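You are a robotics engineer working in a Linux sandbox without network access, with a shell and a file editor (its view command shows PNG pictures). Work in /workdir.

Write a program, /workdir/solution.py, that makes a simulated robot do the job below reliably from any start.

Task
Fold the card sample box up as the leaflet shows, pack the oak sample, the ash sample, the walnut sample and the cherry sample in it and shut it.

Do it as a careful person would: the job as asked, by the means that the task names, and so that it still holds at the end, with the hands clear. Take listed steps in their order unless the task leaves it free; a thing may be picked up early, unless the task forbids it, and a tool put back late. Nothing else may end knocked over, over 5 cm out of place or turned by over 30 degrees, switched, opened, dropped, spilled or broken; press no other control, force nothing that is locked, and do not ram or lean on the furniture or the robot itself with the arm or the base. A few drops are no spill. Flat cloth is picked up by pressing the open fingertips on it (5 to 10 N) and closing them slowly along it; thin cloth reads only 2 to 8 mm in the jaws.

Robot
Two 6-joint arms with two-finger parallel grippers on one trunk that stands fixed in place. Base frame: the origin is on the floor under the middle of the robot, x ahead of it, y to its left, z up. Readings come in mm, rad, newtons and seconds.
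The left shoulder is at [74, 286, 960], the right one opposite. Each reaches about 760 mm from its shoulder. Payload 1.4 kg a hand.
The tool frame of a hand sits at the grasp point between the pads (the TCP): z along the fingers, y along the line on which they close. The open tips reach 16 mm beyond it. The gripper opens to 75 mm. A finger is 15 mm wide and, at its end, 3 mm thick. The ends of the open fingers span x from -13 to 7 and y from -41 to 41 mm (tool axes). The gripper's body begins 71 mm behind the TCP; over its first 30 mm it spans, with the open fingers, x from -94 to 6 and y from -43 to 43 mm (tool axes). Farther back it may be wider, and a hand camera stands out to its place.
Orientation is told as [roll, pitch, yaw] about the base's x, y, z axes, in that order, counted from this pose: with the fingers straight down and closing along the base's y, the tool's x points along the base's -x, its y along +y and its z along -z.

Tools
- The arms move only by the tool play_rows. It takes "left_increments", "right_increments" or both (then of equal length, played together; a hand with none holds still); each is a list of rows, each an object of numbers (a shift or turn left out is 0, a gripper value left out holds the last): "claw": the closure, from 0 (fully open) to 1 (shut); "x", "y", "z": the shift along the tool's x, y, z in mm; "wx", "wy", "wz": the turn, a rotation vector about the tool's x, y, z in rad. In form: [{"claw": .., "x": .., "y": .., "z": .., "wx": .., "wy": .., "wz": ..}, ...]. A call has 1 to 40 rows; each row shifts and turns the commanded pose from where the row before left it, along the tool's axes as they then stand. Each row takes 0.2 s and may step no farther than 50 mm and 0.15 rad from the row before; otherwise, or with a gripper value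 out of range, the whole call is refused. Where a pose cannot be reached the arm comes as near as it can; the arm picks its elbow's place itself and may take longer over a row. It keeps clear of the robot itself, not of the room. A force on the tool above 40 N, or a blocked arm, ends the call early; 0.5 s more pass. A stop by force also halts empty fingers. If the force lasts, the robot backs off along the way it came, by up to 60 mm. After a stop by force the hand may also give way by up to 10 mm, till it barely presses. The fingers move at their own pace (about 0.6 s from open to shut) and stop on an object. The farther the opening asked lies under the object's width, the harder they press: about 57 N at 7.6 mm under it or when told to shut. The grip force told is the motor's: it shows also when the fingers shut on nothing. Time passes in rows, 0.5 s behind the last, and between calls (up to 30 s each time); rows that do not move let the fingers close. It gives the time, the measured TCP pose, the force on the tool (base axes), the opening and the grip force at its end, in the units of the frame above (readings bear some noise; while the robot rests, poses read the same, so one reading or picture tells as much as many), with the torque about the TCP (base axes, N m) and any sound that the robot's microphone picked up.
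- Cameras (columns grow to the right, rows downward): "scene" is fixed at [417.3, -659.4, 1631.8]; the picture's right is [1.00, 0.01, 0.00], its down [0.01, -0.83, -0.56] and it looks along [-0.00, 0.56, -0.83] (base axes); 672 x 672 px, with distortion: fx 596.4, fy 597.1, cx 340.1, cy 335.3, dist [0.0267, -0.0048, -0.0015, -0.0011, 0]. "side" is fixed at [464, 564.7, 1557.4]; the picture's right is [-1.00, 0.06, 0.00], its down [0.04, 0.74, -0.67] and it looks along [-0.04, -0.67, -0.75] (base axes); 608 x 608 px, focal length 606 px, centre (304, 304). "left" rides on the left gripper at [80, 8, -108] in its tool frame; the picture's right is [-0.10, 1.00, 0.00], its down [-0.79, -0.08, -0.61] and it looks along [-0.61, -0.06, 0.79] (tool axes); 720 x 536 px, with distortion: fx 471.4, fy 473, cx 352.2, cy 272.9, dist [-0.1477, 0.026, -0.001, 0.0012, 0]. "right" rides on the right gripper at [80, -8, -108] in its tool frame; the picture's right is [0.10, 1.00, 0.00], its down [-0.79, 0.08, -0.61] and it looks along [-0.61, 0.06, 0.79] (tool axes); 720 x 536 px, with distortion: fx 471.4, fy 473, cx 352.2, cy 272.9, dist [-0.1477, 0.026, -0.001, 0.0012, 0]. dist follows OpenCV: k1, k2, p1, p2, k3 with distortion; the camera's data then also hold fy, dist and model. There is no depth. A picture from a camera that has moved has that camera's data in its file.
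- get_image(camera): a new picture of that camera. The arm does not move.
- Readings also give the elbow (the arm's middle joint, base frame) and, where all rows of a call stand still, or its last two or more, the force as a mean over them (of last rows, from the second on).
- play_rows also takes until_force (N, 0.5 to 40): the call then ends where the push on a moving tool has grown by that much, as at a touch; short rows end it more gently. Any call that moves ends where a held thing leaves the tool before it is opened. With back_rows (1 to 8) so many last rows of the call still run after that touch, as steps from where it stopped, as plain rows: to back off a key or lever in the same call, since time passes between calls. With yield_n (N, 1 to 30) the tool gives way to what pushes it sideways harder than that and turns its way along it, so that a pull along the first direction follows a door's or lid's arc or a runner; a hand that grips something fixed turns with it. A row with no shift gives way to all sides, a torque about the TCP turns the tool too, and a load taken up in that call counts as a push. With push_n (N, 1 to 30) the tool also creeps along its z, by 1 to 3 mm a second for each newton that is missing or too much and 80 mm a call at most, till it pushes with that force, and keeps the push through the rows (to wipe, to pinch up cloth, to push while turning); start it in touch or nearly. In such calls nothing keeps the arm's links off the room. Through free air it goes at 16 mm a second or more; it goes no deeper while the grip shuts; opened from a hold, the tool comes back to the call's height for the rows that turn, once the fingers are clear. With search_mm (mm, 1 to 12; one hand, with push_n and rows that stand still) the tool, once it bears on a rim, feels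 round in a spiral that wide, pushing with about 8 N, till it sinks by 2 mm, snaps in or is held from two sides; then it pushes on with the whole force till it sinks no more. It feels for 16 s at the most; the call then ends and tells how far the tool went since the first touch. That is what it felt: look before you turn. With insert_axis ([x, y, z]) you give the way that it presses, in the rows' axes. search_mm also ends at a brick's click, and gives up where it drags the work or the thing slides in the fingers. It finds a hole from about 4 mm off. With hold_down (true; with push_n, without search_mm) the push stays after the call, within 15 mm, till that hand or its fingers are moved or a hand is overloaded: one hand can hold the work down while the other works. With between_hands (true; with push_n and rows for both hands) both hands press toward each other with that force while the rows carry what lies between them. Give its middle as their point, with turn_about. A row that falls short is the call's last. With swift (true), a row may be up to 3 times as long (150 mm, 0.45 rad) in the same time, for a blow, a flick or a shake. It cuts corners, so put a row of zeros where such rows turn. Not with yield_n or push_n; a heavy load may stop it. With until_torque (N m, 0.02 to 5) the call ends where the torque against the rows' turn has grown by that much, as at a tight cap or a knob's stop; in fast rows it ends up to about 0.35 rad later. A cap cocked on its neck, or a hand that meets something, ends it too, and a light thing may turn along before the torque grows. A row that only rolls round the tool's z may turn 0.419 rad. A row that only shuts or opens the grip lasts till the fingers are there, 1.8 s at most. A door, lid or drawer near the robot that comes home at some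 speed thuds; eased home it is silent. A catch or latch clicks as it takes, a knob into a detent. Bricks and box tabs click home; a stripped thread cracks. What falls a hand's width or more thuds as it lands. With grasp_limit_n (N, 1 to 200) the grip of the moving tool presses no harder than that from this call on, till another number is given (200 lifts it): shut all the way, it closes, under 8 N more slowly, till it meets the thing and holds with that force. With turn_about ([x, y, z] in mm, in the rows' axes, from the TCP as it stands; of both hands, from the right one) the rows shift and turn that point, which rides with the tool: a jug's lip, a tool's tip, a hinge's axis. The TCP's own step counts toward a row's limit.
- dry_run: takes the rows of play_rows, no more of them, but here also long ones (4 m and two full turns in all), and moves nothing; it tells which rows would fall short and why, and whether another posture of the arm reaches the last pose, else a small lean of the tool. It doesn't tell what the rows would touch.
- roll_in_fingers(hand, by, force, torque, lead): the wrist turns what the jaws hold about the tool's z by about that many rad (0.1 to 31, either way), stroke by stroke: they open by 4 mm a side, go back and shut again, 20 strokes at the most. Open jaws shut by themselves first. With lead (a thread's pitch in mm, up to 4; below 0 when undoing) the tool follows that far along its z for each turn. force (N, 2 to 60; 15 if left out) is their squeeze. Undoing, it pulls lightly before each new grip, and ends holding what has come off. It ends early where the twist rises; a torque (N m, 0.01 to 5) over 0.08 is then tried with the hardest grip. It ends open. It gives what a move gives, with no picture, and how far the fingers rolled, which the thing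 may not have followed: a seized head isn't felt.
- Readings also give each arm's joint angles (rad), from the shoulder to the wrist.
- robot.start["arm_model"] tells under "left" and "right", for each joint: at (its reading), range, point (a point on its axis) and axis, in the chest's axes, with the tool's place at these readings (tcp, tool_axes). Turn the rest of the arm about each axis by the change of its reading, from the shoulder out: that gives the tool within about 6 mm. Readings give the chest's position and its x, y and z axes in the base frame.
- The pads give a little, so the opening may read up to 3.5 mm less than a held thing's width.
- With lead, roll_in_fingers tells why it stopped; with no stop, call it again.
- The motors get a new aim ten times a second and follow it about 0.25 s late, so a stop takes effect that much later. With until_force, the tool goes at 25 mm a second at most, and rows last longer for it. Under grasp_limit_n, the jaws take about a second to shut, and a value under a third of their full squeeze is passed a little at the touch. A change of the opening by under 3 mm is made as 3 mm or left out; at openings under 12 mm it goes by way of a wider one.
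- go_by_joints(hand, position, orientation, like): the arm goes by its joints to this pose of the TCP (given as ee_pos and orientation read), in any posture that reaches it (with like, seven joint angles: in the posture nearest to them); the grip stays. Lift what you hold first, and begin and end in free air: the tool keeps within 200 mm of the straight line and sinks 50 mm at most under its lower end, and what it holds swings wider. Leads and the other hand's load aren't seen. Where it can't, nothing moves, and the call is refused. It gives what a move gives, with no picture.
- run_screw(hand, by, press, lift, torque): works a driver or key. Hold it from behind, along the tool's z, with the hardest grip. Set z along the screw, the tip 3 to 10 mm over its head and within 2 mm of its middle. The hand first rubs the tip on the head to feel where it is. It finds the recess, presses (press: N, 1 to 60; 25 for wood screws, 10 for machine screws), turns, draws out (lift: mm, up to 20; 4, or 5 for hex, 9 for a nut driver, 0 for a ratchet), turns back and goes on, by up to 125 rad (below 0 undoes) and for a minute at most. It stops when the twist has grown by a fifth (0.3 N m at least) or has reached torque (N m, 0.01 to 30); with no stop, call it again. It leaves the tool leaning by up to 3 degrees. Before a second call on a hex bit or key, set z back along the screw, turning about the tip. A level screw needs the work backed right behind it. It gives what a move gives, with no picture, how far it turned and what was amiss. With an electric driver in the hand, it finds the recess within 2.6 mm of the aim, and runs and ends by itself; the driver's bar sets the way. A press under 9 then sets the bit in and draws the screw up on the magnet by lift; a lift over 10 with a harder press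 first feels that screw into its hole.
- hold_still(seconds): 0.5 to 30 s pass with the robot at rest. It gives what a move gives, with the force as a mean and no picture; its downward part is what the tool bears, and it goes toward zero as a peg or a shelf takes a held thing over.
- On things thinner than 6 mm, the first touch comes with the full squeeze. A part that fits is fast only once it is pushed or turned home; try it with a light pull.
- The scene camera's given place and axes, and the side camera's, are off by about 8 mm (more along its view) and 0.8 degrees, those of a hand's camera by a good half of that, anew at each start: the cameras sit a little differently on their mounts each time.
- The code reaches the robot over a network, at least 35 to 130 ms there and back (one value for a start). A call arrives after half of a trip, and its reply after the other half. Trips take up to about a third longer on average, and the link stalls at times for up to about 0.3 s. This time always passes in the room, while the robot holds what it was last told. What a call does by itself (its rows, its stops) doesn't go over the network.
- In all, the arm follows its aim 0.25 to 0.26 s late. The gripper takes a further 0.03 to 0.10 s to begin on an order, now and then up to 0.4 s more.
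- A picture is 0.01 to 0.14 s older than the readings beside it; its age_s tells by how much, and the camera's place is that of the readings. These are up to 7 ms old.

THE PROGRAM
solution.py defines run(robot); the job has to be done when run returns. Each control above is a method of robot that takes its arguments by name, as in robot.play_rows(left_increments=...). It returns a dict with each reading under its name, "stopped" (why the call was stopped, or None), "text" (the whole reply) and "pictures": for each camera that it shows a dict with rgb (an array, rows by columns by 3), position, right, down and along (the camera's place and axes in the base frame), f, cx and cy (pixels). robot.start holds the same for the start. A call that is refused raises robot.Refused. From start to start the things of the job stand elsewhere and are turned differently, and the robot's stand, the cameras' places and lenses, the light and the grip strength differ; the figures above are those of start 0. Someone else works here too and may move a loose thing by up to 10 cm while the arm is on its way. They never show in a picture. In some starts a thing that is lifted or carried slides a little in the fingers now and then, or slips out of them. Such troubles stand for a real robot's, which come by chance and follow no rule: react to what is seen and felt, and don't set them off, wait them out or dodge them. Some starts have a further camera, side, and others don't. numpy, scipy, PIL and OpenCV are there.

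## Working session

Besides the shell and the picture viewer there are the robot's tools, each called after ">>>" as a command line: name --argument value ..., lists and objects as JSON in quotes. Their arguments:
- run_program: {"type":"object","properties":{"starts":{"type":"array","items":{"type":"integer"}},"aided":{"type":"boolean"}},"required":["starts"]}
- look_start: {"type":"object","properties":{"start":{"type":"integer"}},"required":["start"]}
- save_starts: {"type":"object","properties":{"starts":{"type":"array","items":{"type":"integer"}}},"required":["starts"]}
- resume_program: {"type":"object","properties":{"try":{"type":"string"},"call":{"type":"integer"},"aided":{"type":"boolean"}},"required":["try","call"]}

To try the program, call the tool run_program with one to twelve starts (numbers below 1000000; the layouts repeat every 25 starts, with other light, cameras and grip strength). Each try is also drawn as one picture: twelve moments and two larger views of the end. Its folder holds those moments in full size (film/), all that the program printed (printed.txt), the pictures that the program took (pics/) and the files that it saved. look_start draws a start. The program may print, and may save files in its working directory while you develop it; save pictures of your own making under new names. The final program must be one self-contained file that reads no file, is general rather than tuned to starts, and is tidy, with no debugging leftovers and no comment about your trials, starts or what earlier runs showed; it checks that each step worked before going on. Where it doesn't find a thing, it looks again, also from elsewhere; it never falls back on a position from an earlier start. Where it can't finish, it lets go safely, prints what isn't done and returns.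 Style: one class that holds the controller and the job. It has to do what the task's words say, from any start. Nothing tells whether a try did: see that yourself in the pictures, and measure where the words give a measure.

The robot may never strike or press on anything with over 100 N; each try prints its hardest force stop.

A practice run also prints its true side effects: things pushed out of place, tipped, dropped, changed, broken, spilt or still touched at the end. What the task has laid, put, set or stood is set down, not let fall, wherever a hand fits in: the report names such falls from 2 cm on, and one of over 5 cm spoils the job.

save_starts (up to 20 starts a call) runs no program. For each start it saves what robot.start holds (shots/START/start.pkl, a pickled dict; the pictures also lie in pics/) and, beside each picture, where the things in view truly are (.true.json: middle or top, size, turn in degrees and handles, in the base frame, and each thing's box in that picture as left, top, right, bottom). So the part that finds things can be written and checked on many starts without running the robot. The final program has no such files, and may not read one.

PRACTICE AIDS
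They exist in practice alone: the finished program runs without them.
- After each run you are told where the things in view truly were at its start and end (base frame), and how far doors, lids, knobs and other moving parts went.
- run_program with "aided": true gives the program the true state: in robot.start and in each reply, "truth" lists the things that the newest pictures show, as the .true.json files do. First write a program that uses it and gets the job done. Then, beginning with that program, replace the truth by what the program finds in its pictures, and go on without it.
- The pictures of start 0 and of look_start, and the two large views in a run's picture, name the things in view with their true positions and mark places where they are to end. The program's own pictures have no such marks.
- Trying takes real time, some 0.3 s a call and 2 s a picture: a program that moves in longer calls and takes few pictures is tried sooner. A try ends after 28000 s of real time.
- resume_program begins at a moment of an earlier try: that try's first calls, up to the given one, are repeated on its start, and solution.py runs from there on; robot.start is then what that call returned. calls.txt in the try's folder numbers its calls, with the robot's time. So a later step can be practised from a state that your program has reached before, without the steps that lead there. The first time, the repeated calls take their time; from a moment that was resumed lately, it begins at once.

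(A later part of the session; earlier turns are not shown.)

```bash
cd /workdir && cat src/1_head.py src/2_arm.py
```

```text
"""Fold the card sample box, pack the four wood samples in it and shut it.

The flat blank is the yardstick: both arms and all cameras are calibrated against its outline.
It is then slid to a place that both hands reach, and a hinged model of it is fitted to new
pictures after every fold.  Folds are planned in the box frame: origin under the middle of the
base, u across and away from the robot, v toward the lid, z up.  Lengths are mm, forces N, and
fold and lean angles degrees.
"""
import re
from collections import namedtuple
from contextlib import suppress
from itertools import product
from types import SimpleNamespace

import cv2
import numpy as np
from scipy.ndimage import gaussian_filter1d, map_coordinates, uniform_filter1d
from scipy.optimize import least_squares, lsq_linear
from scipy.spatial import ConvexHull
from scipy.spatial.transform import Rotation

U, V, UP = np.eye(3)
ZERO = np.zeros(3)
HANDS = ('left', 'right')
TABLE = 740.0
GENTLY, SLOWLY = 3.5, 10

# The arms: moving joints, their stiffness (N m/rad) and friction (rad), and points of the hand.
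JOINTS = [0, 1, 3, 4, 5, 6]
STIFFNESS = np.array([80, 80, 80, 10, 10, 10.0])
FRICTION = np.array([5, 15, 8, 11, 11, 10]) * 1e-3
NEUTRAL = np.array([0, 0.7, 1.5, 0.8, 1.57, 0])
FINGERS_DOWN = np.diag([-1.0, 1, -1])
TIP = np.array([0, 0, 16.0])
PALM = np.array([-94, 0, -71.0])
CAMERA = np.array([89, 0, -120.0])
WRIST = np.array([-44, 0, -167.0])
CHEST = np.array([0, 0, 960.0])
TRUNK_PLATE = (140, 830)

# An arm's errors: joint offsets, sag per N m, shift and turn of its camera and of its base.
ERROR_MEAN = np.r_[np.zeros(6), 0, 0.001, 0.001, 0.012, 0.0155, 0.0015, np.zeros(10), -0.014, 0]
ERROR_SPREAD = np.r_[[0.04] * 6, [0.001] * 3, [0.003] * 3, [4] * 3, [0.01] * 3, [15] * 3, [0.007] * 3]

CARD = 3.0
SAMPLE = np.array([58.0, 44.0, 17.0])
# The samples' label (middle, length, width), and log colours against the table (yellow, warmth, light).
LABEL = (14, 17, 37)
LABEL_COLOUR = (0.12, -0.27, 0.74)
WOODS = {'oak': (0.2, 0.23, 0.44), 'cherry': (-0.18, 0.48, -0.1),
         'ash': (0.19, -0.09, 0.76), 'walnut': (-0.06, 0.12, -0.29)}
# How much each counts from afar, and from close by, where the hand casts its shadow.
COLOUR_WEIGHTS = np.float32([2, 1.2, 1])
CLOSE_WEIGHTS = np.float32([4, 2.5, 0.3])
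SIDES = {1: 'far', -1: 'near'}

# Where the left hand looks over the table from (x, y, heading of its camera side); the right one mirrors it.
LOOKOUTS = [(300, 420, 180), (330, 230, 150), (300, 540, 200), (170, 500, 200)]

# Stances in the box frame (u, v, z, lean along u, lean along v, heading of the camera side),
# first for the hand at the front of the box, then for the hand at its lid.
WATCH = [(-15, -175, 180, 0, 0.18, 270), (-15, 295, 180, 0, -0.12, 90)]
SIGHTS = [
    [(60, -130, 50, -0.2, 0.3, 270), (-30, -150, 50, 0.4, -0.3, 210), (-50, -20, 70, -0.4, 0.5, 180),
     (10, 30, 100, 0.4, -0.3, 210), (-80, -40, 50, 0.4, 0.3, 90), (-110, -180, 100, 0.4, 0.3, 270),
     (-20, -200, 50, -0.3, 0.5, 210), (-80, 30, 100, -0.3, -0.3, 120), (10, -170, 70, -0.4, 0.4, 270)],
    [(60, 190, 50, -0.1, -0.5, 120), (-30, 280, 50, 0.3, 0.3, 150), (10, 60, 70, -0.3, -0.2, 240),
     (-90, 150, 50, 0.4, -0.5, 210), (-40, 310, 50, -0.4, -0.3, 180), (20, 280, 100, 0.4, -0.5, 90),
     (-70, 60, 100, 0.4, 0.3, 120), (70, 280, 50, -0.4, -0.5, 120), (-60, 310, 70, -0.2, 0.3, 90)]]

# The edges that get folded: a point of the hinge, the way to the edge and its length, the camera side.
Flap = namedtuple('Flap', 'hinge outward length side')
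FLAPS = {'far side': Flap((91.6, -20), U, 47.8, V), 'near side': Flap((-91.6, -26), -U, 47.8, -V),
         'far wing': Flap((87, 211), U, 40, V), 'near wing': Flap((-87, 211), -U, 40, V),
         'inner wall': Flap((0, -131.4), -V, 46, -U), 'flap': Flap((0, 267.6), V, 40.7, -U)}
ROLL = ['front wall', 'wall top', 'inner wall']
BACK = ['back wall', 'lid']
LOCKED = {**dict.fromkeys(ROLL, 89.5), 'far side': 89, 'near side': 89, 'far front ear': 90, 'near front ear': 90}
EAR_LEANS = {'far back ear': (0.1, -0.13, 213), 'near back ear': (0, -0.27, 207),
             'far front ear': (0.05, 0.05, 150), 'near front ear': (0, 0.05, 125)}

# Points to slide the box by, the best first, again for the front hand and for the other.
PINS = [[('inner wall', u, -152) for u in (0, 60, -60)] + [('base', u, -40) for u in (0, 30, -30)],
        [('flap', u, 285) for u in (0, 55, -55)] + [('lid', u, v) for v in (240, 195, 150) for u in (0, 40, -40)]]

# Where along v each hand sets its two samples down, and how far its fingers lean for it.
SLOTS = [(-23, 8), (30, 21)]

Panel = namedtuple('Panel', 'parent pivot axis outline')
Way = namedtuple('Way', 'pose gap force at free', defaults=(None, ZERO, TIP, ()))
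Way.__doc__ = """A true pose of the TCP, the jaw opening, and the force to apply at the tool point `at`.
Along the directions in `free` the force counts and the place does not."""


def blank_panels():
    """The panels of the blank, parents first, each with its hinge and its outline when flat."""
    def across(half):
        return half + [(-u, v) for u, v in reversed(half)]

    panels = {'base': Panel(None, (0, 0), U, across([(91.6, -76.6), (91.6, 76.6)]))}
    for name, parent, hinge, half in [
            ('front wall', 'base', -76.6, [(91.5, -124.5), (91.5, -76.6)]),
            ('wall top', 'front wall', -124.5, [(88.6, -131.4), (88.6, -124.5)]),
            ('inner wall', 'wall top', -131.4, [(32, -177.4), (34, -180.3), (66, -180.3), (68, -177.4),
                                                (85.7, -177.4), (88.6, -131.4)]),
            ('back wall', 'base', 76.6, [(91.5, 76.6), (91.5, 124.5)]),
            ('lid', 'back wall', 124.5, [(87, 124.5), (87, 267.6)]),
            ('flap', 'lid', 267.6, [(82.5, 267.6), (70.3, 308.3)])]:
        panels[name] = Panel(parent, (0, hinge), np.sign(hinge) * U, across(half))
    for sign, side in SIDES.items():
        for name, parent, pivot, axis, outline in [
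                ('side', 'base', (91.6 * sign, 0), -sign * V,
                 [(91.6, -73.2), (139.4, -73.2), (139.4, 73.2), (91.6, 73.2)]),
                ('front ear', side + ' side', (0, -73.2), -U,
                 [(94.8, -73.2), (94.8, -133.1), (128, -133.1), (137.6, -112.5), (137.6, -73.2)]),
                ('back ear', side + ' side', (0, 73.2), U,
                 [(94.8, 73.2), (137.6, 73.2), (137.6, 108.5), (128.3, 129), (94.8, 129)]),
                ('wing', 'lid', (87 * sign, 0), -sign * V,
                 [(87, 130), (101, 135.6), (112, 148), (120, 161.5), (127, 176), (127, 246), (87, 262)])]:
            panels[f'{side} {name}'] = Panel(parent, pivot, axis, [(sign * u, v) for u, v in outline[::sign]])
    return panels


PANELS = blank_panels()
HINGES = list(PANELS)[1:]


def sin(degrees):
    return np.sin(np.radians(degrees))


def cos(degrees):
    return np.cos(np.radians(degrees))


def size(vector):
    return np.linalg.norm(vector, axis=-1)


def unit(vector):
    return np.asarray(vector) / (size(vector)[..., None] + 1e-12)


def heading(degrees):
    return np.array([cos(degrees), sin(degrees), 0])


def rotation(vector):
    return cv2.Rodrigues(np.asarray(vector, float))[0]


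def turn_of(matrix):
    return Rotation.from_matrix(matrix).as_rotvec()


def frame(axes=np.eye(3), origin=ZERO):
    matrix = np.eye(4)
    matrix[:3, :3], matrix[:3, 3] = axes, origin
    return matrix


def frame_of(axes, origin):
    """The nearest rigid frame to three rounded axes."""
    left, _, right = np.linalg.svd(np.array(axes).T)
    return frame(left @ right, origin)


def nudge(six):
    return frame(rotation(six[3:]), six[:3])


def stand_error(error):
    """The part of an arm's errors that shifts the whole arm and turns it about the chest."""
    return frame(origin=CHEST) @ nudge(error[18:]) @ frame(origin=-CHEST)


def difference(first, second):
    """Shift and turn from one frame to another, in the axes of the first."""
    change = invert(first) @ second
    return np.r_[change[:3, 3], turn_of(change[:3, :3])]


def invert(pose):
    return frame(pose[:3, :3].T, -pose[:3, :3].T @ pose[:3, 3])


def carry(pose, points):
    return np.asarray(points, float) @ pose[:3, :3].T + pose[:3, 3]


def hinge_turn(point, axis, angle):
    turn = rotation(axis * angle)
    return frame(turn, point - turn @ point)


def tool_pose(point, along, camera_side, at=TIP):
    """The pose with the tool point `at` on `point` and the fingers pointing `along`."""
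    z = unit(along)
    x = unit(camera_side - z * (z @ camera_side))
    axes = np.c_[x, np.cross(z, x), z]
    return frame(axes, point - axes @ at)


def thickness(depth):
    """How thick a finger is at this distance from its tip."""
    return np.interp(depth, [0, 26, 50, 63], [2.4, 7, 16.5, 22])


FINGER_EDGES = np.array([(x, y * thickness(depth), TIP[2] - depth) for depth in np.arange(0, 51, 2.5)
                         for x in (6.5, -5 - 0.93 * depth) for y in (1, -1)])


def panel_frames(angles):
    """Where the hinge angles put each panel, in the box frame."""
    frames = {'base': np.eye(4)}
    for name in HINGES:
        parent, pivot, axis, _ = PANELS[name]
        frames[name] = frames[parent] @ hinge_turn(np.r_[pivot, CARD / 2], axis, np.radians(angles.get(name, 0)))
    return frames


def riding_on(hinges):
    """The panels that swing with any of these hinges."""
    names = list(hinges)
    for name in HINGES:
        if PANELS[name].parent in names and name not in names:
            names.append(name)
    return names


def slab(outline):
    """A panel's corners, its bounding planes, and points along its rim with their outward normals."""
    outline = np.array(outline, float)
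    corners = np.array([(u, v, z) for u, v in outline for z in (0, CARD)])
    points, normals = [], []
    for start, end in zip(outline, np.roll(outline, -1, 0)):
        length, along = size(end - start), unit(end - start)
        count = int(length / 5) if length > 8 else 0
        points += [np.r_[start + along * length * (i + 0.5) / count, 0] for i in range(count)]
        normals += [(along[1], -along[0], 0)] * count
    planes = np.unique(ConvexHull(corners).equations.round(5), axis=0)
    return SimpleNamespace(corners=corners, planes=planes, points=np.array(points), normals=np.array(normals))


SLABS = {name: slab(panel.outline) for name, panel in PANELS.items()}


def blend(first, second, part):
    turn = rotation(part * turn_of(first.pose[:3, :3].T @ second.pose[:3, :3]))
    origin, force, at = (a + (b - a) * part for a, b in (
        (first.pose[:3, 3], second.pose[:3, 3]), (first.force, second.force), (first.at, second.at)))
    return Way(frame(first.pose[:3, :3] @ turn, origin), second.gap, force, at, second.free)


def raised(way, height=0):
    """The same way point higher up and without its force."""
    return Way(frame(origin=height * UP) @ way.pose, way.gap, at=way.at)


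def tip_of(way):
    return carry(way.pose, TIP)


def at_least(way, level):
    """The same way point with its tip no lower than this level."""
    return raised(way, max(0, level - tip_of(way)[2]))


def wrap(degrees):
    return (degrees + 180) % 360 - 180


class BoxPacker:
    """The controller of both arms, the sight of the cameras, and the job itself."""

    def __init__(self, robot):
        self.robot = robot
        self.troubles = (RuntimeError, ValueError, robot.Refused)
        self.reading = robot.start
        self.arms = {hand: self.read_arm(hand) for hand in HANDS}
        self.fixed_cameras = {name: np.eye(4) for name in robot.start['pictures'] if name not in HANDS}
        self.trusted = []
        self.table_colour, self.card_light = {}, {}
        self.sightings = []
        self.mirror = 1
        self.front, self.rear = HANDS
        self.place = self.home = self.bench = np.zeros(3)
        self.angles = dict.fromkeys(HINGES, 0.0)
        self.locked, self.clicks = {}, 0
        self.table_edge = 0.0
        self.holder = self.held = None
        self.way_back = {}
        self.samples = {}
        self.packed = set()
        self.doing = 'looking for the box'

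    # ------------------------------------------------------------------ the arms

    def read_arm(self, hand):
        start = self.robot.start
        model = start['arm_model'][hand]
        chest = frame_of(start['chest axes'], start['chest position'])
        return SimpleNamespace(
            zero=np.array(model['at'])[JOINTS], limits=np.array(model['range'])[JOINTS].T,
            points=carry(chest, model['point'])[JOINTS], axes=unit(model['axis'])[JOINTS] @ chest[:3, :3].T,
            tool=chest @ frame_of(model['tool_axes'], model['tcp']), error=ERROR_MEAN.copy())

    def chain(self, hand, joints):
        """The tool's pose, and a point and the direction of each joint's axis."""
        arm, pose, points, axes = self.arms[hand], np.eye(4), [], []
        for point, axis, angle in zip(arm.points, arm.axes, joints - arm.zero):
            points.append(carry(pose, point))
            axes.append(pose[:3, :3] @ axis)
            pose = pose @ hinge_turn(point, axis, angle)
        return pose @ arm.tool, np.array(points), np.array(axes)

    def jacobian(self, hand, joints, at=ZERO):
        pose, points, axes = self.chain(hand, joints)
        return pose, np.r_[np.cross(axes, carry(pose, at) - points).T, axes.T]

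    def gravity(self, hand, joints):
        """The torque of the arm's own weight about each joint."""
        pose, points, axes = self.chain(hand, joints)
        centres = np.r_[(points[1:4] + points[2:5]) / 2, [points[4], carry(pose, [-40, 0, -100])]]
        weights = -9.81e-3 * np.outer([1.2, 0.9, 0.45, 0.4, 0.7], UP)
        moments = np.cross(centres - points[:, None], weights) @ axes[..., None]
        return np.triu(moments[..., 0], -1).sum(1)

    def read_pose(self, hand):
        turn = Rotation.from_euler('xyz', self.reading[hand + '_orientation']).as_matrix()
        return frame(turn @ FINGERS_DOWN, self.reading[hand + '_ee_pos'])

    def read_joints(self, hand):
        """The joint readings, sharpened by the finer reading of the tool's place."""
        joints = np.array(self.reading[hand + '_joint angles'])[JOINTS]
        pose, jacobian = self.jacobian(hand, joints)
        shift, miss = jacobian[:3], self.reading[hand + '_ee_pos'] - pose[:3, 3]
        return joints + shift.T @ np.linalg.solve(shift @ shift.T + 1e4 * np.eye(3), miss)

    def read_gap(self, hand):
        return self.reading[hand + '_finger_gap']

    def corrected(self, hand, joints, torque, error):
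        """Where the tool truly is at these joint readings, under these torques."""
        return stand_error(error) @ self.chain(hand, joints + error[:6] + error[6:12] * torque)[0]

    def true_pose(self, hand):
        arm, joints = self.arms[hand], self.read_joints(hand)
        lag = arm.sent_joints - joints
        load = STIFFNESS * (lag - np.clip(lag, -FRICTION, FRICTION))
        return self.corrected(hand, joints, self.gravity(hand, joints) - 0.7 * load, arm.error)

    def solve(self, hand, way, seed=NEUTRAL, slack=35):
        """Joint readings and torques for a way point.  At a joint's limit the tool leans instead."""
        arm = self.arms[hand]
        goal = invert(stand_error(arm.error)) @ way.pose
        low = arm.limits[0] + [0.1, 0.1, 0.45, 0.1, 0.15, 0.1] + arm.error[:6]
        high = arm.limits[1] - [0.1, 0.1, 0.1, 0.08, 0.15, 0.1] + arm.error[:6]
        joints, weights = np.clip(seed + arm.error[:6], low, high), np.array([1, 1, 1, 25, 25, 25])
        for stride in 0.25 * 0.94 ** np.arange(100):
            pose, jacobian = self.jacobian(hand, joints, way.at)
            miss = np.r_[carry(goal, way.at) - carry(pose, way.at), turn_of(goal[:3, :3] @ pose[:3, :3].T)]
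            step = lsq_linear(np.r_[jacobian * weights[:, None], 2 * np.eye(6)], np.r_[miss * weights, np.zeros(6)],
                              (low - joints, high - joints), method='bvls').x
            joints = joints + step / max(1, abs(step).max() / stride)
            if abs(step).max() < 1e-4:
                break
        if size(miss[:3]) > 2 or np.degrees(size(miss[3:])) > slack:
            raise RuntimeError(f'a pose is out of reach of the {hand} hand')
        torque = jacobian[:3].T @ way.force / 1000
        return joints - arm.error[:6] - arm.error[6:12] * (self.gravity(hand, joints) - 0.7 * torque), torque

    def reaches(self, hand, way, slack=3):
        """Whether the hand can take this pose, with its camera and wrist clear of trunk and table."""
        for point, radius in ((CAMERA, 20), (WRIST, 62)):
            x, _, z = carry(way.pose, point)
            if size(np.maximum(np.subtract((x, z), TRUNK_PLATE), 0)) < radius + 42 or z < TABLE + radius + 4:
                return False
        try:
            self.solve(hand, way, slack=slack)
        except RuntimeError:
            return False
        return True

    def resync(self, hand):
        """Forget all plans and forces, and go on from where the hand is."""
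        arm = self.arms[hand]
        arm.sent_joints = arm.wanted = self.read_joints(hand)
        self.anchor(hand)
        arm.way, arm.extra, arm.rubbing = Way(self.true_pose(hand)), np.zeros(3), np.zeros(6)

    def anchor(self, hand):
        """Command the hand to where it is, so that the relative rows start from a known pose; tell the old aim."""
        arm, pose, joints = self.arms[hand], self.read_pose(hand), self.read_joints(hand)
        with suppress(self.robot.Refused):
            self.reading = self.robot.go_by_joints(
                hand=hand, position=list(pose[:3, 3]), orientation=list(self.reading[hand + '_orientation']),
                like=list(self.reading[hand + '_joint angles']))
        old_aim, arm.sent_pose, arm.sent_joints = arm.sent_joints, pose, joints
        return old_aim, None

    def aim(self, ways):
        """Joint commands that lead the soft joints by their friction and by the wanted force."""
        aims = {}
        for hand, way in ways.items():
            arm = self.arms[hand]
            joints, torque = self.solve(hand, way._replace(force=way.force + arm.extra), arm.wanted)
            arm.rubbing = np.clip(arm.rubbing + (joints - arm.wanted) / 0.003, -1, 1)
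            arm.wanted, arm.way = joints, way
            lead = torque / STIFFNESS
            lead /= max(1, abs(lead).max() / 0.29)
            command = joints + lead + FRICTION * arm.rubbing
            aims[hand] = np.clip(command, arm.limits[0] + 0.01, arm.limits[1] - 0.01), way.gap
        return aims

    def rows_to(self, aims, pace):
        """The rows that take each hand's command to its aim, by no more than `pace` each."""
        steps = [difference(self.arms[hand].sent_pose, self.chain(hand, joints)[0])
                 for hand, (joints, _) in aims.items()]
        count = max(int(max(size(step[:3]) / pace, size(step[3:]) / 0.135)) + 1 for step in steps)
        rows = {hand: [] for hand in aims}
        for hand, (goal, gap) in aims.items():
            arm = self.arms[hand]
            for joints in np.linspace(arm.sent_joints, goal, count + 1)[1:]:
                pose = self.chain(hand, joints)[0]
                row = dict(zip(('x', 'y', 'z', 'wx', 'wy', 'wz'), difference(arm.sent_pose, pose).round(6).tolist()))
                if gap is not None:
                    row['claw'] = float(np.clip(1 - gap / 75, 0, 1))
                rows[hand].append(row)
                arm.sent_pose, arm.sent_joints = pose, joints
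        return rows

    def send(self, plan, pace=45, **options):
        """Play a list of aims.  Card that slides out of the jaws is no reason to stop; all else is."""
        parts = [self.rows_to(aims, pace) for aims in plan]
        origins = [index for index, part in enumerate(parts) for _ in next(iter(part.values()))]
        for first in range(0, len(origins), 40):
            rows = {hand + '_increments': [row for part in parts for row in part[hand]][first:first + 40]
                    for hand in plan[0]}
            self.reading = self.robot.play_rows(**rows, **options)
            self.clicks += str(self.reading.get('heard')).count('click')
            stopped = self.reading['stopped'] or next((key for key in self.reading if 'out of reach' in key), '')
            if 'left the tool' in stopped:
                lost = {hand: self.anchor(hand) for hand in HANDS}
                for hand in HANDS:
                    if hand == self.holder or hand not in plan[0]:
                        self.send([{hand: lost[hand]}])
                row = int(re.search(r'row (\d+)', stopped).group(1))
                self.send(plan[origins[first + row - 1]:], pace, **options)
                return
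            if stopped:
                raise RuntimeError(stopped)

    def path(self, ways, step, turn, force_step):
        """Straight, even steps of all the hands through their lists of way points."""
        ways = {hand: way if isinstance(way, list) else [way] for hand, way in ways.items()}
        starts = {hand: self.arms[hand].way for hand in ways}
        for index in range(max(map(len, ways.values()))):
            goals = {hand: way[min(index, len(way) - 1)] for hand, way in ways.items()}
            count = 1
            for hand, goal in goals.items():
                change = difference(starts[hand].pose, goal.pose)
                count = max(count, size(change[:3]) / step, size(change[3:]) / turn,
                            size(goal.force - starts[hand].force) / force_step)
            for part in np.linspace(0, 1, int(np.ceil(count - 1e-6)) + 1)[1:]:
                yield {hand: blend(starts[hand], goal, part) for hand, goal in goals.items()}
            starts = goals

    def move(self, ways, step=25, turn=0.1, **options):
        """Go through the way points without looking at the readings on the way."""
        for hand in ways:
            arm = self.arms[hand]
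            arm.way, arm.extra = arm.way._replace(force=arm.way.force + arm.extra), np.zeros(3)
        self.send([self.aim(ways) for ways in self.path(ways, step, turn, 4)], **options)

    def travel(self, hand, way):
        """Go to a hover pose by the joints, so that the wrist takes the short way, and over the box, not through it."""
        arm, corners = self.arms[hand], self.corners()

        def lifted(way, level=TABLE):
            below = corners[size(corners[:, :2] - tip_of(way)[:2]) < 120, 2].max(initial=TABLE + SAMPLE[2])
            return at_least(way, max(level, below + 35))

        first, last = lifted(arm.way), lifted(way)
        start, goal = self.solve(hand, first, arm.wanted)[0], self.solve(hand, last)[0]
        count = int((abs(goal - start) / [1, 1, 1, 2, 2, 2]).max() / 0.06) + 2
        levels = np.linspace(tip_of(first)[2], tip_of(last)[2], count)
        route = [lifted(Way(self.corrected(hand, joints, self.gravity(hand, joints), arm.error), way.gap), level)
                 for joints, level in zip(np.linspace(start, goal, count), levels)]
        self.move({hand: [first] + route[1:-1] + [last, way]}, step=45, turn=0.2)

    def correct(self, hand, limit):
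        """Add to the hand's force what it takes to bring its working point home; tell the miss."""
        arm = self.arms[hand]
        miss = carry(arm.way.pose, arm.way.at) - carry(self.true_pose(hand), arm.way.at)
        lever = self.jacobian(hand, self.read_joints(hand), arm.way.at)[1][:3] / 1000
        held = np.eye(3) - sum(np.outer(direction, direction) for direction in arm.way.free)
        lacking = np.linalg.solve(lever / STIFFNESS @ lever.T, held @ miss / 1000)
        arm.rubbing = np.clip(arm.rubbing + lever.T @ lacking / STIFFNESS / 0.007, -1, 1)
        force = held @ (arm.extra + 0.6 * lacking)
        arm.extra = force / max(1, size(force) / limit)
        return size(held @ miss)

    def servo(self, ways, step=6, settle=3, limit=10, blind=None):
        """Go through the way points in short calls, correcting all hands but `blind` after each."""
        def advance(goals):
            self.send([self.aim(goals)], 10)
            return max(self.correct(hand, limit) for hand in goals if hand != blind)

        for goals in self.path(ways, step, 0.06, 6):
            miss = advance(goals)
        for _ in range(settle):
            if miss > 1.5:
                miss = advance(goals)

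    def back_off(self):
        """After a stop: put a carried sample back, ease the jaws, draw the fingers out and lift both hands."""
        for hand in HANDS:
            self.resync(hand)
        for hand in sorted(HANDS, key=lambda hand: hand == self.holder):
            way_back = self.way_back.pop(hand, None)
            if way_back and self.read_gap(hand) > 30:
                self.travel(hand, raised(way_back, 30))
                self.servo({hand: way_back})
            way, gap = self.arms[hand].way, self.read_gap(hand)
            if tip_of(way)[2] < TABLE + 170:
                eased = way._replace(gap=min(75, gap + 14) if gap > 2 else 0)
                drawn = eased._replace(pose=way.pose @ frame(origin=-50 * UP))
                self.move({hand: [eased] * 3 + [drawn, raised(drawn, 50)]}, grasp_limit_n=200)
        self.holder = None
```

```bash
cd /workdir && cat src/8_fold.py
```

```text
    # ------------------------------------------------------------------ sliding the box

    def toward_home(self, part):
        change = self.home - self.place
        return self.place + part * np.r_[change[:2], wrap(change[2])]

    def fingertip(self, hand, point, force=ZERO, free=()):
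        """The shut fingers on a point of the base frame, leaning outward as far as the reach demands."""
        outward = (point - self.arms[hand].points[0]) * (1, 1, 0)
        lean = np.clip((size(outward) - 370) / 4.5, 0, 40)
        return Way(tool_pose(point, unit(outward) * sin(lean) - UP * cos(lean), -outward), 0, force, TIP, free)

    def pin_point(self, hand, panel_points):
        """The first of these points that lies flat on the table and within reach, here and at the working place."""
        frames = panel_frames(self.angles)
        for name, u, v in panel_points:
            ends = [carry(self.box_frame(place), (u, v, CARD)) for place in (self.place, self.home)]
            if frames[name][2, 2] > cos(18 if name == 'lid' else 5) and all(
                    end[0] > self.table_edge + 25 and self.reaches(hand, self.fingertip(hand, end)) for end in ends):
                return np.array([u, v, CARD])
        raise RuntimeError(f'the {hand} hand cannot pin the box')

    def slide(self, attempt):
        """Pin the box near both ends with the fingertips and draw it toward its working place."""
        points = {self.front: self.pin_point(self.front, PINS[0]), self.rear: self.pin_point(self.rear, PINS[1])}
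        force = min(11 + 2 * attempt, 17)

        def pin(hand, part, height=0, push=0, pull=0):
            start, point, end = (carry(self.box_frame(self.toward_home(share)), points[hand]) for share in (0, part, 1))
            return self.fingertip(hand, point + height * UP, pull * unit(end - start) - push * UP, [UP] if push else [])

        for hand in points:
            self.travel(hand, pin(hand, 0, 70))
        self.move({hand: pin(hand, 0, 8) for hand in points})
        self.move({hand: pin(hand, 0, 0, 4) for hand in points}, pace=GENTLY)
        self.move({hand: pin(hand, 0, 0, force) for hand in points})
        for hand, point in points.items():
            point[:2] = carry(invert(self.box_frame()) @ self.true_pose(hand), TIP)[:2]
        self.servo({hand: [pin(hand, part, 0, force, 0.4 * force) for part in np.linspace(0, 1, 4)] for hand in points},
                   step=10, settle=5)
        self.move({hand: [pin(hand, 1, 0, force), pin(hand, 1), pin(hand, 1, 70)] for hand in points}, step=15)
        self.place = self.toward_home(1)

    def bring_home(self, tolerance=(12, 30, 6), flap=None):
        """Slide the box to its working place if it is off by more than this (x, y, heading), or the flap lies badly."""
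        def there():
            return (abs(self.toward_home(1) - self.place) < tolerance).all() and (not flap or self.lies_well(flap))

        self.step('sliding the box to its working place', there, self.slide, self.look, tries=9)

    def lies_well(self, flap):
        """Whether a flap's crease lies on the table, and its rim well on or well off it."""
        hinge, outward, length, _ = FLAPS[flap]
        crease, rim = carry(self.box_frame(), np.r_[hinge, 0] + np.outer((0, length), outward))[:, 0] - self.table_edge
        return crease > 12 and not -7 < rim < 13

    # ------------------------------------------------------------------ folding

    def hold(self, hand, stance, force):
        """Pin the box to the table with the shut fingers at (u, v, lean along u, lean along v, camera side)."""
        def pin(height, push=0):
            return self.stance(*stance[:2], CARD + height, *stance[2:],
                               gap=0, force=-push * UP, free=[UP] if push else [])

        self.travel(hand, pin(80))
        self.move({hand: pin(8)})
        self.move({hand: [pin(0, 3), pin(0, force)]}, pace=GENTLY)
        way = pin(0, force)
        way.pose[:3, 3] += carry(self.true_pose(hand), TIP) - tip_of(way)
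        self.holder, self.held = hand, way
        self.arms[hand].way = way

    def let_go(self, hand):
        """Take the working hand away, and then the one that holds the box."""
        self.retire(hand)
        self.move({self.holder: [raised(self.held), raised(self.held, 80)]})
        self.holder = None

    def push(self, hand, ways, **options):
        """Work along the way points while the holding hand leans against the push."""
        counter = [self.held._replace(force=self.held.force - 0.8 * way.force * (1, 1, 0)) for way in ways]
        self.servo({hand: ways, self.holder: counter}, blind=self.holder, **options)

    def pinch(self, hand, name, top=44):
        """Break a crease with one hand: one tip bears on the crease, the other pad lifts the edge."""
        hinge, outward, length, side = FLAPS[name]
        behind, wide = 2, length + 12

        def jaws(angle, gap=None, push=0, order=None, height=0, share=1):
            span = np.array([behind + length * cos(angle), length * sin(angle) - CARD])
            way = self.way(np.r_[hinge, CARD + height] - behind * outward, outward * span[1] - UP * span[0], side,
                           gap or size(span), -push * UP, -outward)
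            return way._replace(gap=order, at=way.at * (1, share, 1))

        self.travel(hand, jaws(0, wide, 0, wide, 60))
        self.move({hand: jaws(0, wide, 0, wide, 14)}, grasp_limit_n=200)
        self.servo({hand: jaws(0, wide, 0, wide, 8)}, settle=2)
        self.move({hand: [jaws(0, wide, 1, height=-2, share=0), jaws(0, wide, 8, share=0)]}, pace=GENTLY)
        self.move({hand: jaws(0, wide, 25, share=0.65)}, pace=8)
        self.move({hand: [jaws(0, None, 25, 0, share=0.65)] * 6}, grasp_limit_n=19)
        for angle in np.linspace(0, top, top // 6 + 1)[1:]:
            self.move({hand: jaws(angle, None, 25)}, turn=0.03)
            if self.read_gap(hand) < length - 9:
                break
        self.move({hand: [jaws(angle, None, 25, wide)] + [jaws(angle, wide, 25, wide)] * 2
                   + [jaws(angle, wide, 0, wide), jaws(angle, wide, 0, wide, 30), jaws(0, wide, 0, wide, 90)]})

    def fold(self, hand, name, along, top, tilt=0, last_force=8):
        """Take a raised edge on the outer pad of the open jaws and push it over to the angle `top`."""
        hinge, outward, length, side = FLAPS[name]
        hinge, rest = np.r_[hinge, CARD / 2] + along * V, self.angles[name]

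        def radial(angle):
            return outward * cos(angle) + UP * sin(angle)

        def overlap(angle):
            return length * np.interp(angle, [40, 75, 130, 165], [0.24, 0.36, 0.34, 0.24])

        def pad(point, angle, force=ZERO, free=()):
            lean, down = np.interp(angle, [20, 90], [tilt / 3, tilt]), radial(-95.5)
            return self.way(np.r_[point[:2], max(point[2], 3)], down * cos(lean) - side * sin(lean),
                            side * cos(lean) + down * sin(lean), 75, force, outward, free)

        def on_edge(angle, clearance=0):
            return hinge + length * radial(angle) - 1.5 * radial(angle + 90) - overlap(angle) * UP + clearance * outward

        def on_face(angle, clearance):
            return hinge + (length - overlap(angle)) * radial(angle) - clearance * radial(angle + 90)

        def pushing(angle):
            strain = np.clip((angle - rest) / rest, 0, 1) if rest > 30 else 1
            if angle < 83:
                lift, inward = np.interp(angle, [20, 45], [1.5, 0]), np.interp(angle, [45, 70], [6, 3.5])
                force = lift * UP - inward * outward
                return pad(on_edge(angle), angle, strain * force, [outward] if angle < 55 else [])
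            force = np.interp(angle, [135, 150], [4, last_force]) * radial(angle + 90)
            return pad(on_face(angle, np.interp(angle, [100, 170], [1.5, 2])), angle, strain * force)

        start = np.clip(rest - 4, 16, 80)
        outside = pad(on_edge(start, 16), start)
        self.travel(hand, raised(outside, 40))
        self.move({hand: raised(outside, 6)}, pace=SLOWLY)
        self.servo({hand: pad(on_edge(start, 8), start)})
        self.push(hand, [pushing(angle) for angle in np.linspace(start, top, int((top - start) / 8) + 1)], step=9)
        back = [pad(on_face(angle, 4), 90) for angle in np.linspace(top - 20, min(105, 0.57 * top + 12), 3)]
        clear = pad(hinge + outward * (22 + max(0, length * cos(top / 2) - 10)) + UP * (length - 6), 90)
        self.move({hand: back + [clear, raised(clear, 25)]})
        self.let_go(hand)

    def touch(self, name, angles, point, lean, force=0, clearance=0):
        """The shut fingers against the outer face of a panel, their tip at this point of it."""
        panel = panel_frames(angles)[name]
        way = self.stance(*carry(panel, (*point, 0)), *lean, gap=0, force=force * panel[:3, 2])
        panel = self.box_frame() @ panel
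        edges = carry(invert(panel) @ way.pose, FINGER_EDGES)
        outline = np.float32(PANELS[name].outline)
        facing = [cv2.pointPolygonTest(outline, (float(u), float(v)), True) > -1 for u, v, _ in edges]
        way.pose[:3, 3] -= (edges[facing, 2].max() + clearance) * panel[:3, 2]
        return way

    def come_down(self, hand, way):
        """Lower the fingers beside a standing wall."""
        self.travel(hand, raised(way, 65))
        self.move({hand: raised(way, 8)}, pace=SLOWLY)
        self.servo({hand: way}, step=13, settle=0)

    def fold_side(self, sign, top):
        self.hold(self.rear, (-42, 20, 0.12, -0.92, 135) if sign > 0 else (20, 55, 0.29, -0.7, 198), 19)
        self.fold(self.front, SIDES[sign] + ' side', 0 if sign > 0 else -6, top, -29 * sign)

    def hold_for_ears(self, end):
        """Hold the base from the other end; give the hand that works at this one."""
        if end == 'back':
            self.hold(self.front, (-10, -46, 0.16, 0.43, 226), 12)
            return self.rear
        self.hold(self.rear, (4, 42, 0.11, -0.45, 172), 12)
        return self.front

    def fold_ear(self, sign, end, top):
        side, ear = f'{SIDES[sign]} side', f'{SIDES[sign]} {end} ear'
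        point, start = (119 * sign, 113 if end == 'back' else -113), min(self.angles[ear], 75)

        def finger(angle, force=0, clearance=0):
            angles = {side: np.interp(angle, [110, 150], [self.angles[side], min(self.angles[side], 79)]), ear: angle}
            return self.touch(ear, angles, point, EAR_LEANS[ear], force, clearance)

        hand = self.hold_for_ears(end)
        self.come_down(hand, finger(start - 8, 0, 15))
        self.servo({hand: finger(start - 8, 0, 4)}, step=12, settle=2)
        angles = np.linspace(start + 5, top, int((top - start) / 14) + 1)
        self.push(hand, [finger(angle, min(1, (angle - start) / 30)) for angle in angles], step=12)
        last = finger(65, 0, 4)
        self.move({hand: [finger(angle, 0, 2) for angle in np.linspace(top - 20, 70, 4)] + [last, raised(last, 55)]})
        self.let_go(hand)

    def right_side(self, sign, top):
        """Push a side that the ears have tilted outward upright again."""
        side, start = SIDES[sign] + ' side', self.angles[SIDES[sign] + ' side']

        def finger(angle, force=0, clearance=0):
            lean = EAR_LEANS[SIDES[sign] + ' front ear']
            return self.touch(side, {side: angle}, (127 * sign, -45), lean, force, clearance)

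        hand = self.hold_for_ears('front')
        self.come_down(hand, finger(start - 8, 0, 16))
        self.servo({hand: finger(start - 8)}, step=9, settle=0)
        self.push(hand, [finger(start), finger(top, 2)])
        self.move({hand: [finger(75), raised(finger(75), 55)]})
        self.let_go(hand)

    def rolled(self):
        return sum(self.angles[name] for name in ROLL)

    def roll_angles(self, total, totals, walls):
        """How a total bend is shared by the front wall, its top and the inner wall."""
        wall = np.interp(total, totals, walls)
        top = max(self.angles['wall top'], np.interp(total, [22, 56, 160, 210, 240], [0, 7, 9, 16, 22]))
        return dict(zip(ROLL, (wall, top, total - wall - top)))

    def raise_front(self):
        """Get under the inner wall's edge and carry it up and over; the front wall rises behind it."""
        def finger(total, force=0):
            angles = self.roll_angles(total, [22, 65, 108, 155, 180], [0, 22, 58, 87, 91])
            lean = np.interp(total, [60, 110, 180, 210], [0.84, 0.58, 0.5, 0.3])
            way = self.touch('inner wall', angles, (0, -165), (0, lean, 180), force)
            return at_least(way, TABLE + 4)._replace(force=way.force)

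        hand = self.front
        _, v, z = carry(panel_frames(self.angles)['inner wall'], (0, -177.4, 0))
        outside, under = (self.stance(0, v + shift, max(4, z - 14), 0, 0.84, 180, gap=0) for shift in (-10, 3))
        self.hold(self.rear, (-10, 50, 0.11, -0.6, 172), 14)
        self.travel(hand, raised(outside, 70))
        self.move({hand: raised(outside, 12)}, grasp_limit_n=200)
        self.servo({hand: outside})
        totals = [total for total in range(45, 211, 15) if total > self.rolled()]
        self.push(hand, [under] + [finger(total, np.interp(total, [100, 190], [1.5, 4])) for total in totals],
                  step=12, settle=1, limit=4)
        self.move({hand: [finger(total) for total in (210, 180, 150)] + [raised(finger(150), 50)]})
        self.let_go(hand)

    def push_front(self):
        """Push the front wall up by its own face, where the inner wall has bent instead of lifting it."""
        hand, start = self.front, self.angles['front wall'] - 4

        def finger(angle, force=0):
            way = self.touch('front wall', {'front wall': angle}, (0, -116), (0, 0.84, 180), force)
            return at_least(way, TABLE + 4)._replace(force=way.force)

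        self.hold(self.rear, (-10, 50, 0.11, -0.6, 172), 14)
        self.come_down(hand, self.shifted(finger(start), -35, 0))
        self.push(hand, [finger(start)] + [finger(angle, 2) for angle in np.linspace(start + 8, 91, 8)],
                  step=10, limit=5)
        self.move({hand: [finger(angle) for angle in (75, 60, 45)]
                   + [self.shifted(finger(45), -25, height) for height in (0, 80)]})
        self.let_go(hand)

    def lock_front(self):
        """Roll the inner wall in with the jaws astride, lay the palm on the fold, and work them until the tabs drop."""
        hand, u, start, wall = self.front, -68, min(self.rolled(), 160), min(self.angles['front wall'], 80)

        def hooking(total, force=0):
            panels = panel_frames(self.roll_angles(total, [start - 14, start, 180, 210], [wall - 13, wall, 86, 89]))
            lean, inner = np.interp(total, [180, 210, 240], [30, 17, 3]), panels['inner wall']
            span = carry(inner, (u, -163, 0)) - carry(panels['front wall'], (u, -100, -1))
            normal = panels['front wall'][:3, 2]
            gap = np.clip(span @ normal / ((V * cos(lean) + UP * sin(lean)) @ normal), 12, 69)
            return self.way(carry(inner, (u, -162, 0)), V * sin(lean) - UP * cos(lean), -U,
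                            gap + np.interp(total, [150, 180], [6, 0]), force * inner[:3, 2], V)

        def palm(tilt, v, z, gap, push=0):
            way = self.way((u, v, z), -UP * cos(tilt) - U * sin(tilt), gap=gap)
            return Way(way.pose, gap, -push * UP, PALM, [UP]) if push else way

        def work(gap, push):
            self.move({hand: [palm(29, -73.2 + (gap - 9) / 3.5, 24 if push else 30, gap, push)] * 4})

        if self.angles['front wall'] < 68:
            self.clicks = 0
        self.hold(self.rear, (-10, 50, 0.11, -0.6, 172), 14)
        self.travel(hand, raised(hooking(start - 14), 40))
        self.move({hand: hooking(start - 14)}, grasp_limit_n=200)
        totals = np.linspace(start - 4, 230, 11)
        self.push(hand, [hooking(total, np.interp(total, [130, 180], [1, 4])) for total in totals],
                  step=12, settle=0, limit=6)
        self.push(hand, [palm(12, -67, 30, 26), palm(22, -67, 28, 26), palm(29, -67, 26, 26)], limit=6)
        work(16, 0)
        for cycle in range(10):
            work(5, 24 if self.read_gap(hand) < 15.5 and cycle % 4 else 0)
            if self.clicks > 1:
                break
            work(13 + 2 * (cycle % 2), 24)
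        work(3, 24)
        work(17, 28)
        self.move({hand: [palm(29, -73, 24, 40, 24)] * 3 + [palm(29, -73, 26, 40), palm(20, -73, 80, 40)]})
        self.let_go(hand)

    def fold_wing(self, sign, top):
        self.hold(self.front, (-33, 147, 0.17, 0.4, 137) if sign > 0 else (45, 172, 0.35, 0.71, 189), 21)
        self.fold(self.rear, SIDES[sign] + ' wing', 24, top, 29, 4.5)

    def fold_flap(self, top):
        self.hold(self.front, (0, 143, 0.25, 0.62, 180), 17)
        self.fold(self.rear, 'flap', 0, top)

    def lid_turn(self):
        """How far the lid is turned from lying flat on the table."""
        return self.angles['back wall'] + self.angles['lid']

    def break_back(self, attempt):
        """Take the flap in the jaws and swing the lid up, pulled straight, so that the back wall's crease gives."""
        hand, start, top = self.rear, self.angles['back wall'], min(60 + 4 * attempt, 72)
        bent, wide = max(self.angles['flap'] + 3, 45), np.interp(self.angles['flap'], [18, 42], [50, 26])
        grip = max(13, ((wide / 2 + 2.3) * cos(bent) + 1) / sin(bent))

        def jaws(angle, gap=None, force=0, out=grip):
            lid, flap = (np.interp(angle, [start, 60], ends) for ends in ((self.angles['lid'], 0), (bent, 35)))
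            panel = panel_frames({'back wall': angle, 'lid': lid, 'flap': flap})['flap']
            radial = V * cos(angle) + UP * sin(angle)
            return self.way(carry(panel, (0, 267.6 + out, CARD / 2)), -panel[:3, 1], gap=gap,
                            force=force * (6 * radial + np.cross(U, radial)), free=[radial] if force else [])

        self.hold(self.front, (0, 14, 0.1, 0.53, 180), 16)
        self.travel(hand, jaws(start, wide, 0, 85))
        self.move({hand: jaws(start, wide, 0, 50)})
        self.servo({hand: jaws(start, wide)}, step=13)
        self.move({hand: [jaws(start, 0)] * 4}, grasp_limit_n=14)
        angles = np.linspace(start + 6, top, 8)
        self.push(hand, [jaws(angle, None, min(1, 0.3 + (angle - start) / 25)) for angle in angles],
                  step=16, settle=0, limit=4)
        self.move({hand: [jaws(angle) for angle in (50, 40, 30, 20)] + [jaws(20, 30)] * 3 + [jaws(20, 30, 0, 70)]})
        self.let_go(hand)

    def lay_lid(self, _):
        """Press the lid, which has sprung half way back, down to the table, where its own folds can be made."""
        hand, start = self.rear, self.angles['back wall'] + 5

        def finger(angle, force=0):
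            point = carry(panel_frames({'back wall': angle, 'lid': self.angles['lid']})['lid'], (0, 215, CARD))
            return self.way(point, -UP - 0.2 * V, gap=0, force=-force * UP, free=[UP] if force else [])

        self.hold(self.front, (0, 14, 0.1, 0.53, 180), 14)
        self.travel(hand, raised(finger(start), 60))
        self.move({hand: [finger(angle) for angle in np.linspace(start, 3, 6)]}, pace=SLOWLY)
        self.move({hand: [finger(0, 2)] + [finger(0, 6)] * 4}, pace=GENTLY)
        self.move({hand: [finger(0), raised(finger(0), 90)]})
        self.let_go(hand)

    def raise_back(self, attempt):
        """Push the lid up from under the flap's fold until the back wall stands, and ease it back."""
        hand, start, top = self.rear, max(6, self.angles['back wall'] - 4), min(91 + 3 * attempt, 100)
        clear = max(25, 10 + 60 * cos(self.lid_turn() + self.angles['flap']))

        def finger(angle, force=0):
            lean = np.interp(angle, [20, 60], [45, 35])
            fold = carry(panel_frames({'back wall': angle, 'lid': self.angles['lid']})['lid'], (0, 268.5, 0))
            return self.finger_back(fold, -lean, 15, force * (UP * sin(lean) - V * cos(lean)), -1)

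        self.hold(self.front, (0, 14, 0.1, 0.53, 180), 14)
        self.travel(hand, self.shifted(finger(start), clear + 10, 110))
        self.move({hand: self.shifted(finger(start), clear, 12)}, grasp_limit_n=200)
        self.servo({hand: self.shifted(finger(start), 8, 0)}, step=13)
        self.push(hand, [finger(angle, 0.8) for angle in np.linspace(start, top, 11)], step=18, settle=0, limit=4)
        last = finger(30)
        self.move({hand: [finger(angle) for angle in range(80, 29, -10)]
                   + [self.shifted(last, 25, 0), self.shifted(last, 35, 90)]})
        self.let_go(hand)

    # ------------------------------------------------------------------ shutting

    def finger_back(self, point, lean, depth, force=ZERO, facing=1):
        """The shut fingers leaning along v, their back (toward the lid or away) on this point, `depth` from the tip."""
        way = self.way(point, V * sin(lean) - UP * cos(lean), gap=0, force=force)
        at = TIP + (0, facing * np.sign(way.pose[:3, 1] @ heading(self.place[2])) * thickness(depth), -depth)
        return way._replace(pose=way.pose @ frame(origin=TIP - at), at=at)

    def on_lid(self, total, force=0, forward=0):
        """The open jaws behind the lid: one finger's back pushes it, the other keeps the back wall from leaning out."""
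        wall = min(90, total - self.angles['lid'])
        lean = np.interp(total - wall, [0, 68, 90], [35, 32, 26])
        reach = np.interp(total, [30, 60, 90, 120, 135, 158, 180], [128, 118, 105, 86, 70, 58, 60])
        if self.angles['lid'] > 20:
            reach = np.interp(wall, [80, 90], [22, reach])
        lid = self.posed(self.place, {'back wall': wall, 'lid': total - wall})['lid']
        pose, toward_lid = self.way(ZERO, -V * sin(lean) - UP * cos(lean)).pose, heading(self.place[2])
        depths, gap = np.arange(64.0), np.interp(total, [154, 158, 170, 180], [75, 69, 69, 75])
        back = TIP - np.outer(depths, UP) - np.outer(gap / 2 + thickness(depths), V) * np.sign(pose[:3, 1] @ toward_lid)
        pose[:3, 3] += carry(lid, (0, 124.5 + reach, 0)) - carry(pose, back[0])
        local = carry(invert(lid) @ pose, back)
        contact = np.argmax(np.where(local[:, 1] < 268.5, local[:, 2], -99))
        pose[:3, 3] -= local[contact, 2] * lid[:3, 2]
        return Way(pose, gap, force * lid[:3, 2] - forward * toward_lid, back[contact])

    def shut(self, _):
        """Lower the lid against a stop, bend the flap in by its edge, guide it past the front wall and press."""
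        front, rear, start = self.front, self.rear, self.lid_turn() - 5

        def stop(v, z):
            return self.way((0, v, z), (0, 1, -1), gap=0)

        def on_flap(angle, force=0, clearance=0):
            edge = carry(panel_frames({'back wall': 90, 'lid': 68, 'flap': angle})['flap'], (0, 308.3, 0))
            return self.finger_back(edge - clearance * V, np.interp(angle, [70, 110], [6, 24]), 11,
                                    force * (V - UP * np.interp(angle, [50, 90], [0.35, 0])))

        def lid_lag():
            way = self.arms[rear].way
            return (carry(self.true_pose(rear), way.at) - carry(way.pose, way.at))[2]

        self.travel(front, stop(-101, 90))
        self.move({front: stop(-86, 30)}, grasp_limit_n=200)
        self.servo({front: stop(-80, 30)})
        self.travel(rear, self.shifted(self.on_lid(start), 90, 80))
        self.move({rear: [self.shifted(self.on_lid(start), distance, 0) for distance in (70, 15)]}, grasp_limit_n=200)
        self.servo({rear: [self.on_lid(total, 1) for total in (*np.linspace(start, 154, 10), 158)]},
                   step=16, settle=1, limit=4)
        if lid_lag() > 18:
            raise RuntimeError('the lid does not come down')
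        self.move({front: [stop(-125, 35), on_flap(50, 0, 30), on_flap(50, 0, 12)]})
        self.servo({front: on_flap(50, 0, 7)})
        bends = [(50, 1), (60, 2), (72, 2.5), (85, 3), (100, 3), (112, 3)]
        self.servo({front: [on_flap(*bend) for bend in bends],
                    rear: [self.on_lid(158, 1.5, force) for _, force in bends]}, step=5, settle=0, limit=4)
        for v, z in ((-57, 51), (-51, 50), (-47, 54), (-47, 47)):
            self.servo({front: self.finger_back((0, v, z), 28, 0, 3 * V),
                        rear: [self.on_lid(total, force, 3) for total, force in ((162, 5), (166, 7), (170, 8))]},
                       step=3, settle=0, limit=4)
            if lid_lag() < 4:
                break
        self.move({front: [self.finger_back((0, v, z), 30, 0) for v, z in ((-70, 60), (-100, 75), (-160, 120))],
                   rear: self.on_lid(170, 5)})
        self.servo({rear: [self.on_lid(175, 7), self.on_lid(180, 10)]}, settle=0, limit=4)
        self.move({rear: [self.on_lid(180, 18)] * 2})
        self.move({rear: [self.shifted(self.on_lid(180), *shift) for shift in ((0, 0), (8, 10), (30, 90))]})
```

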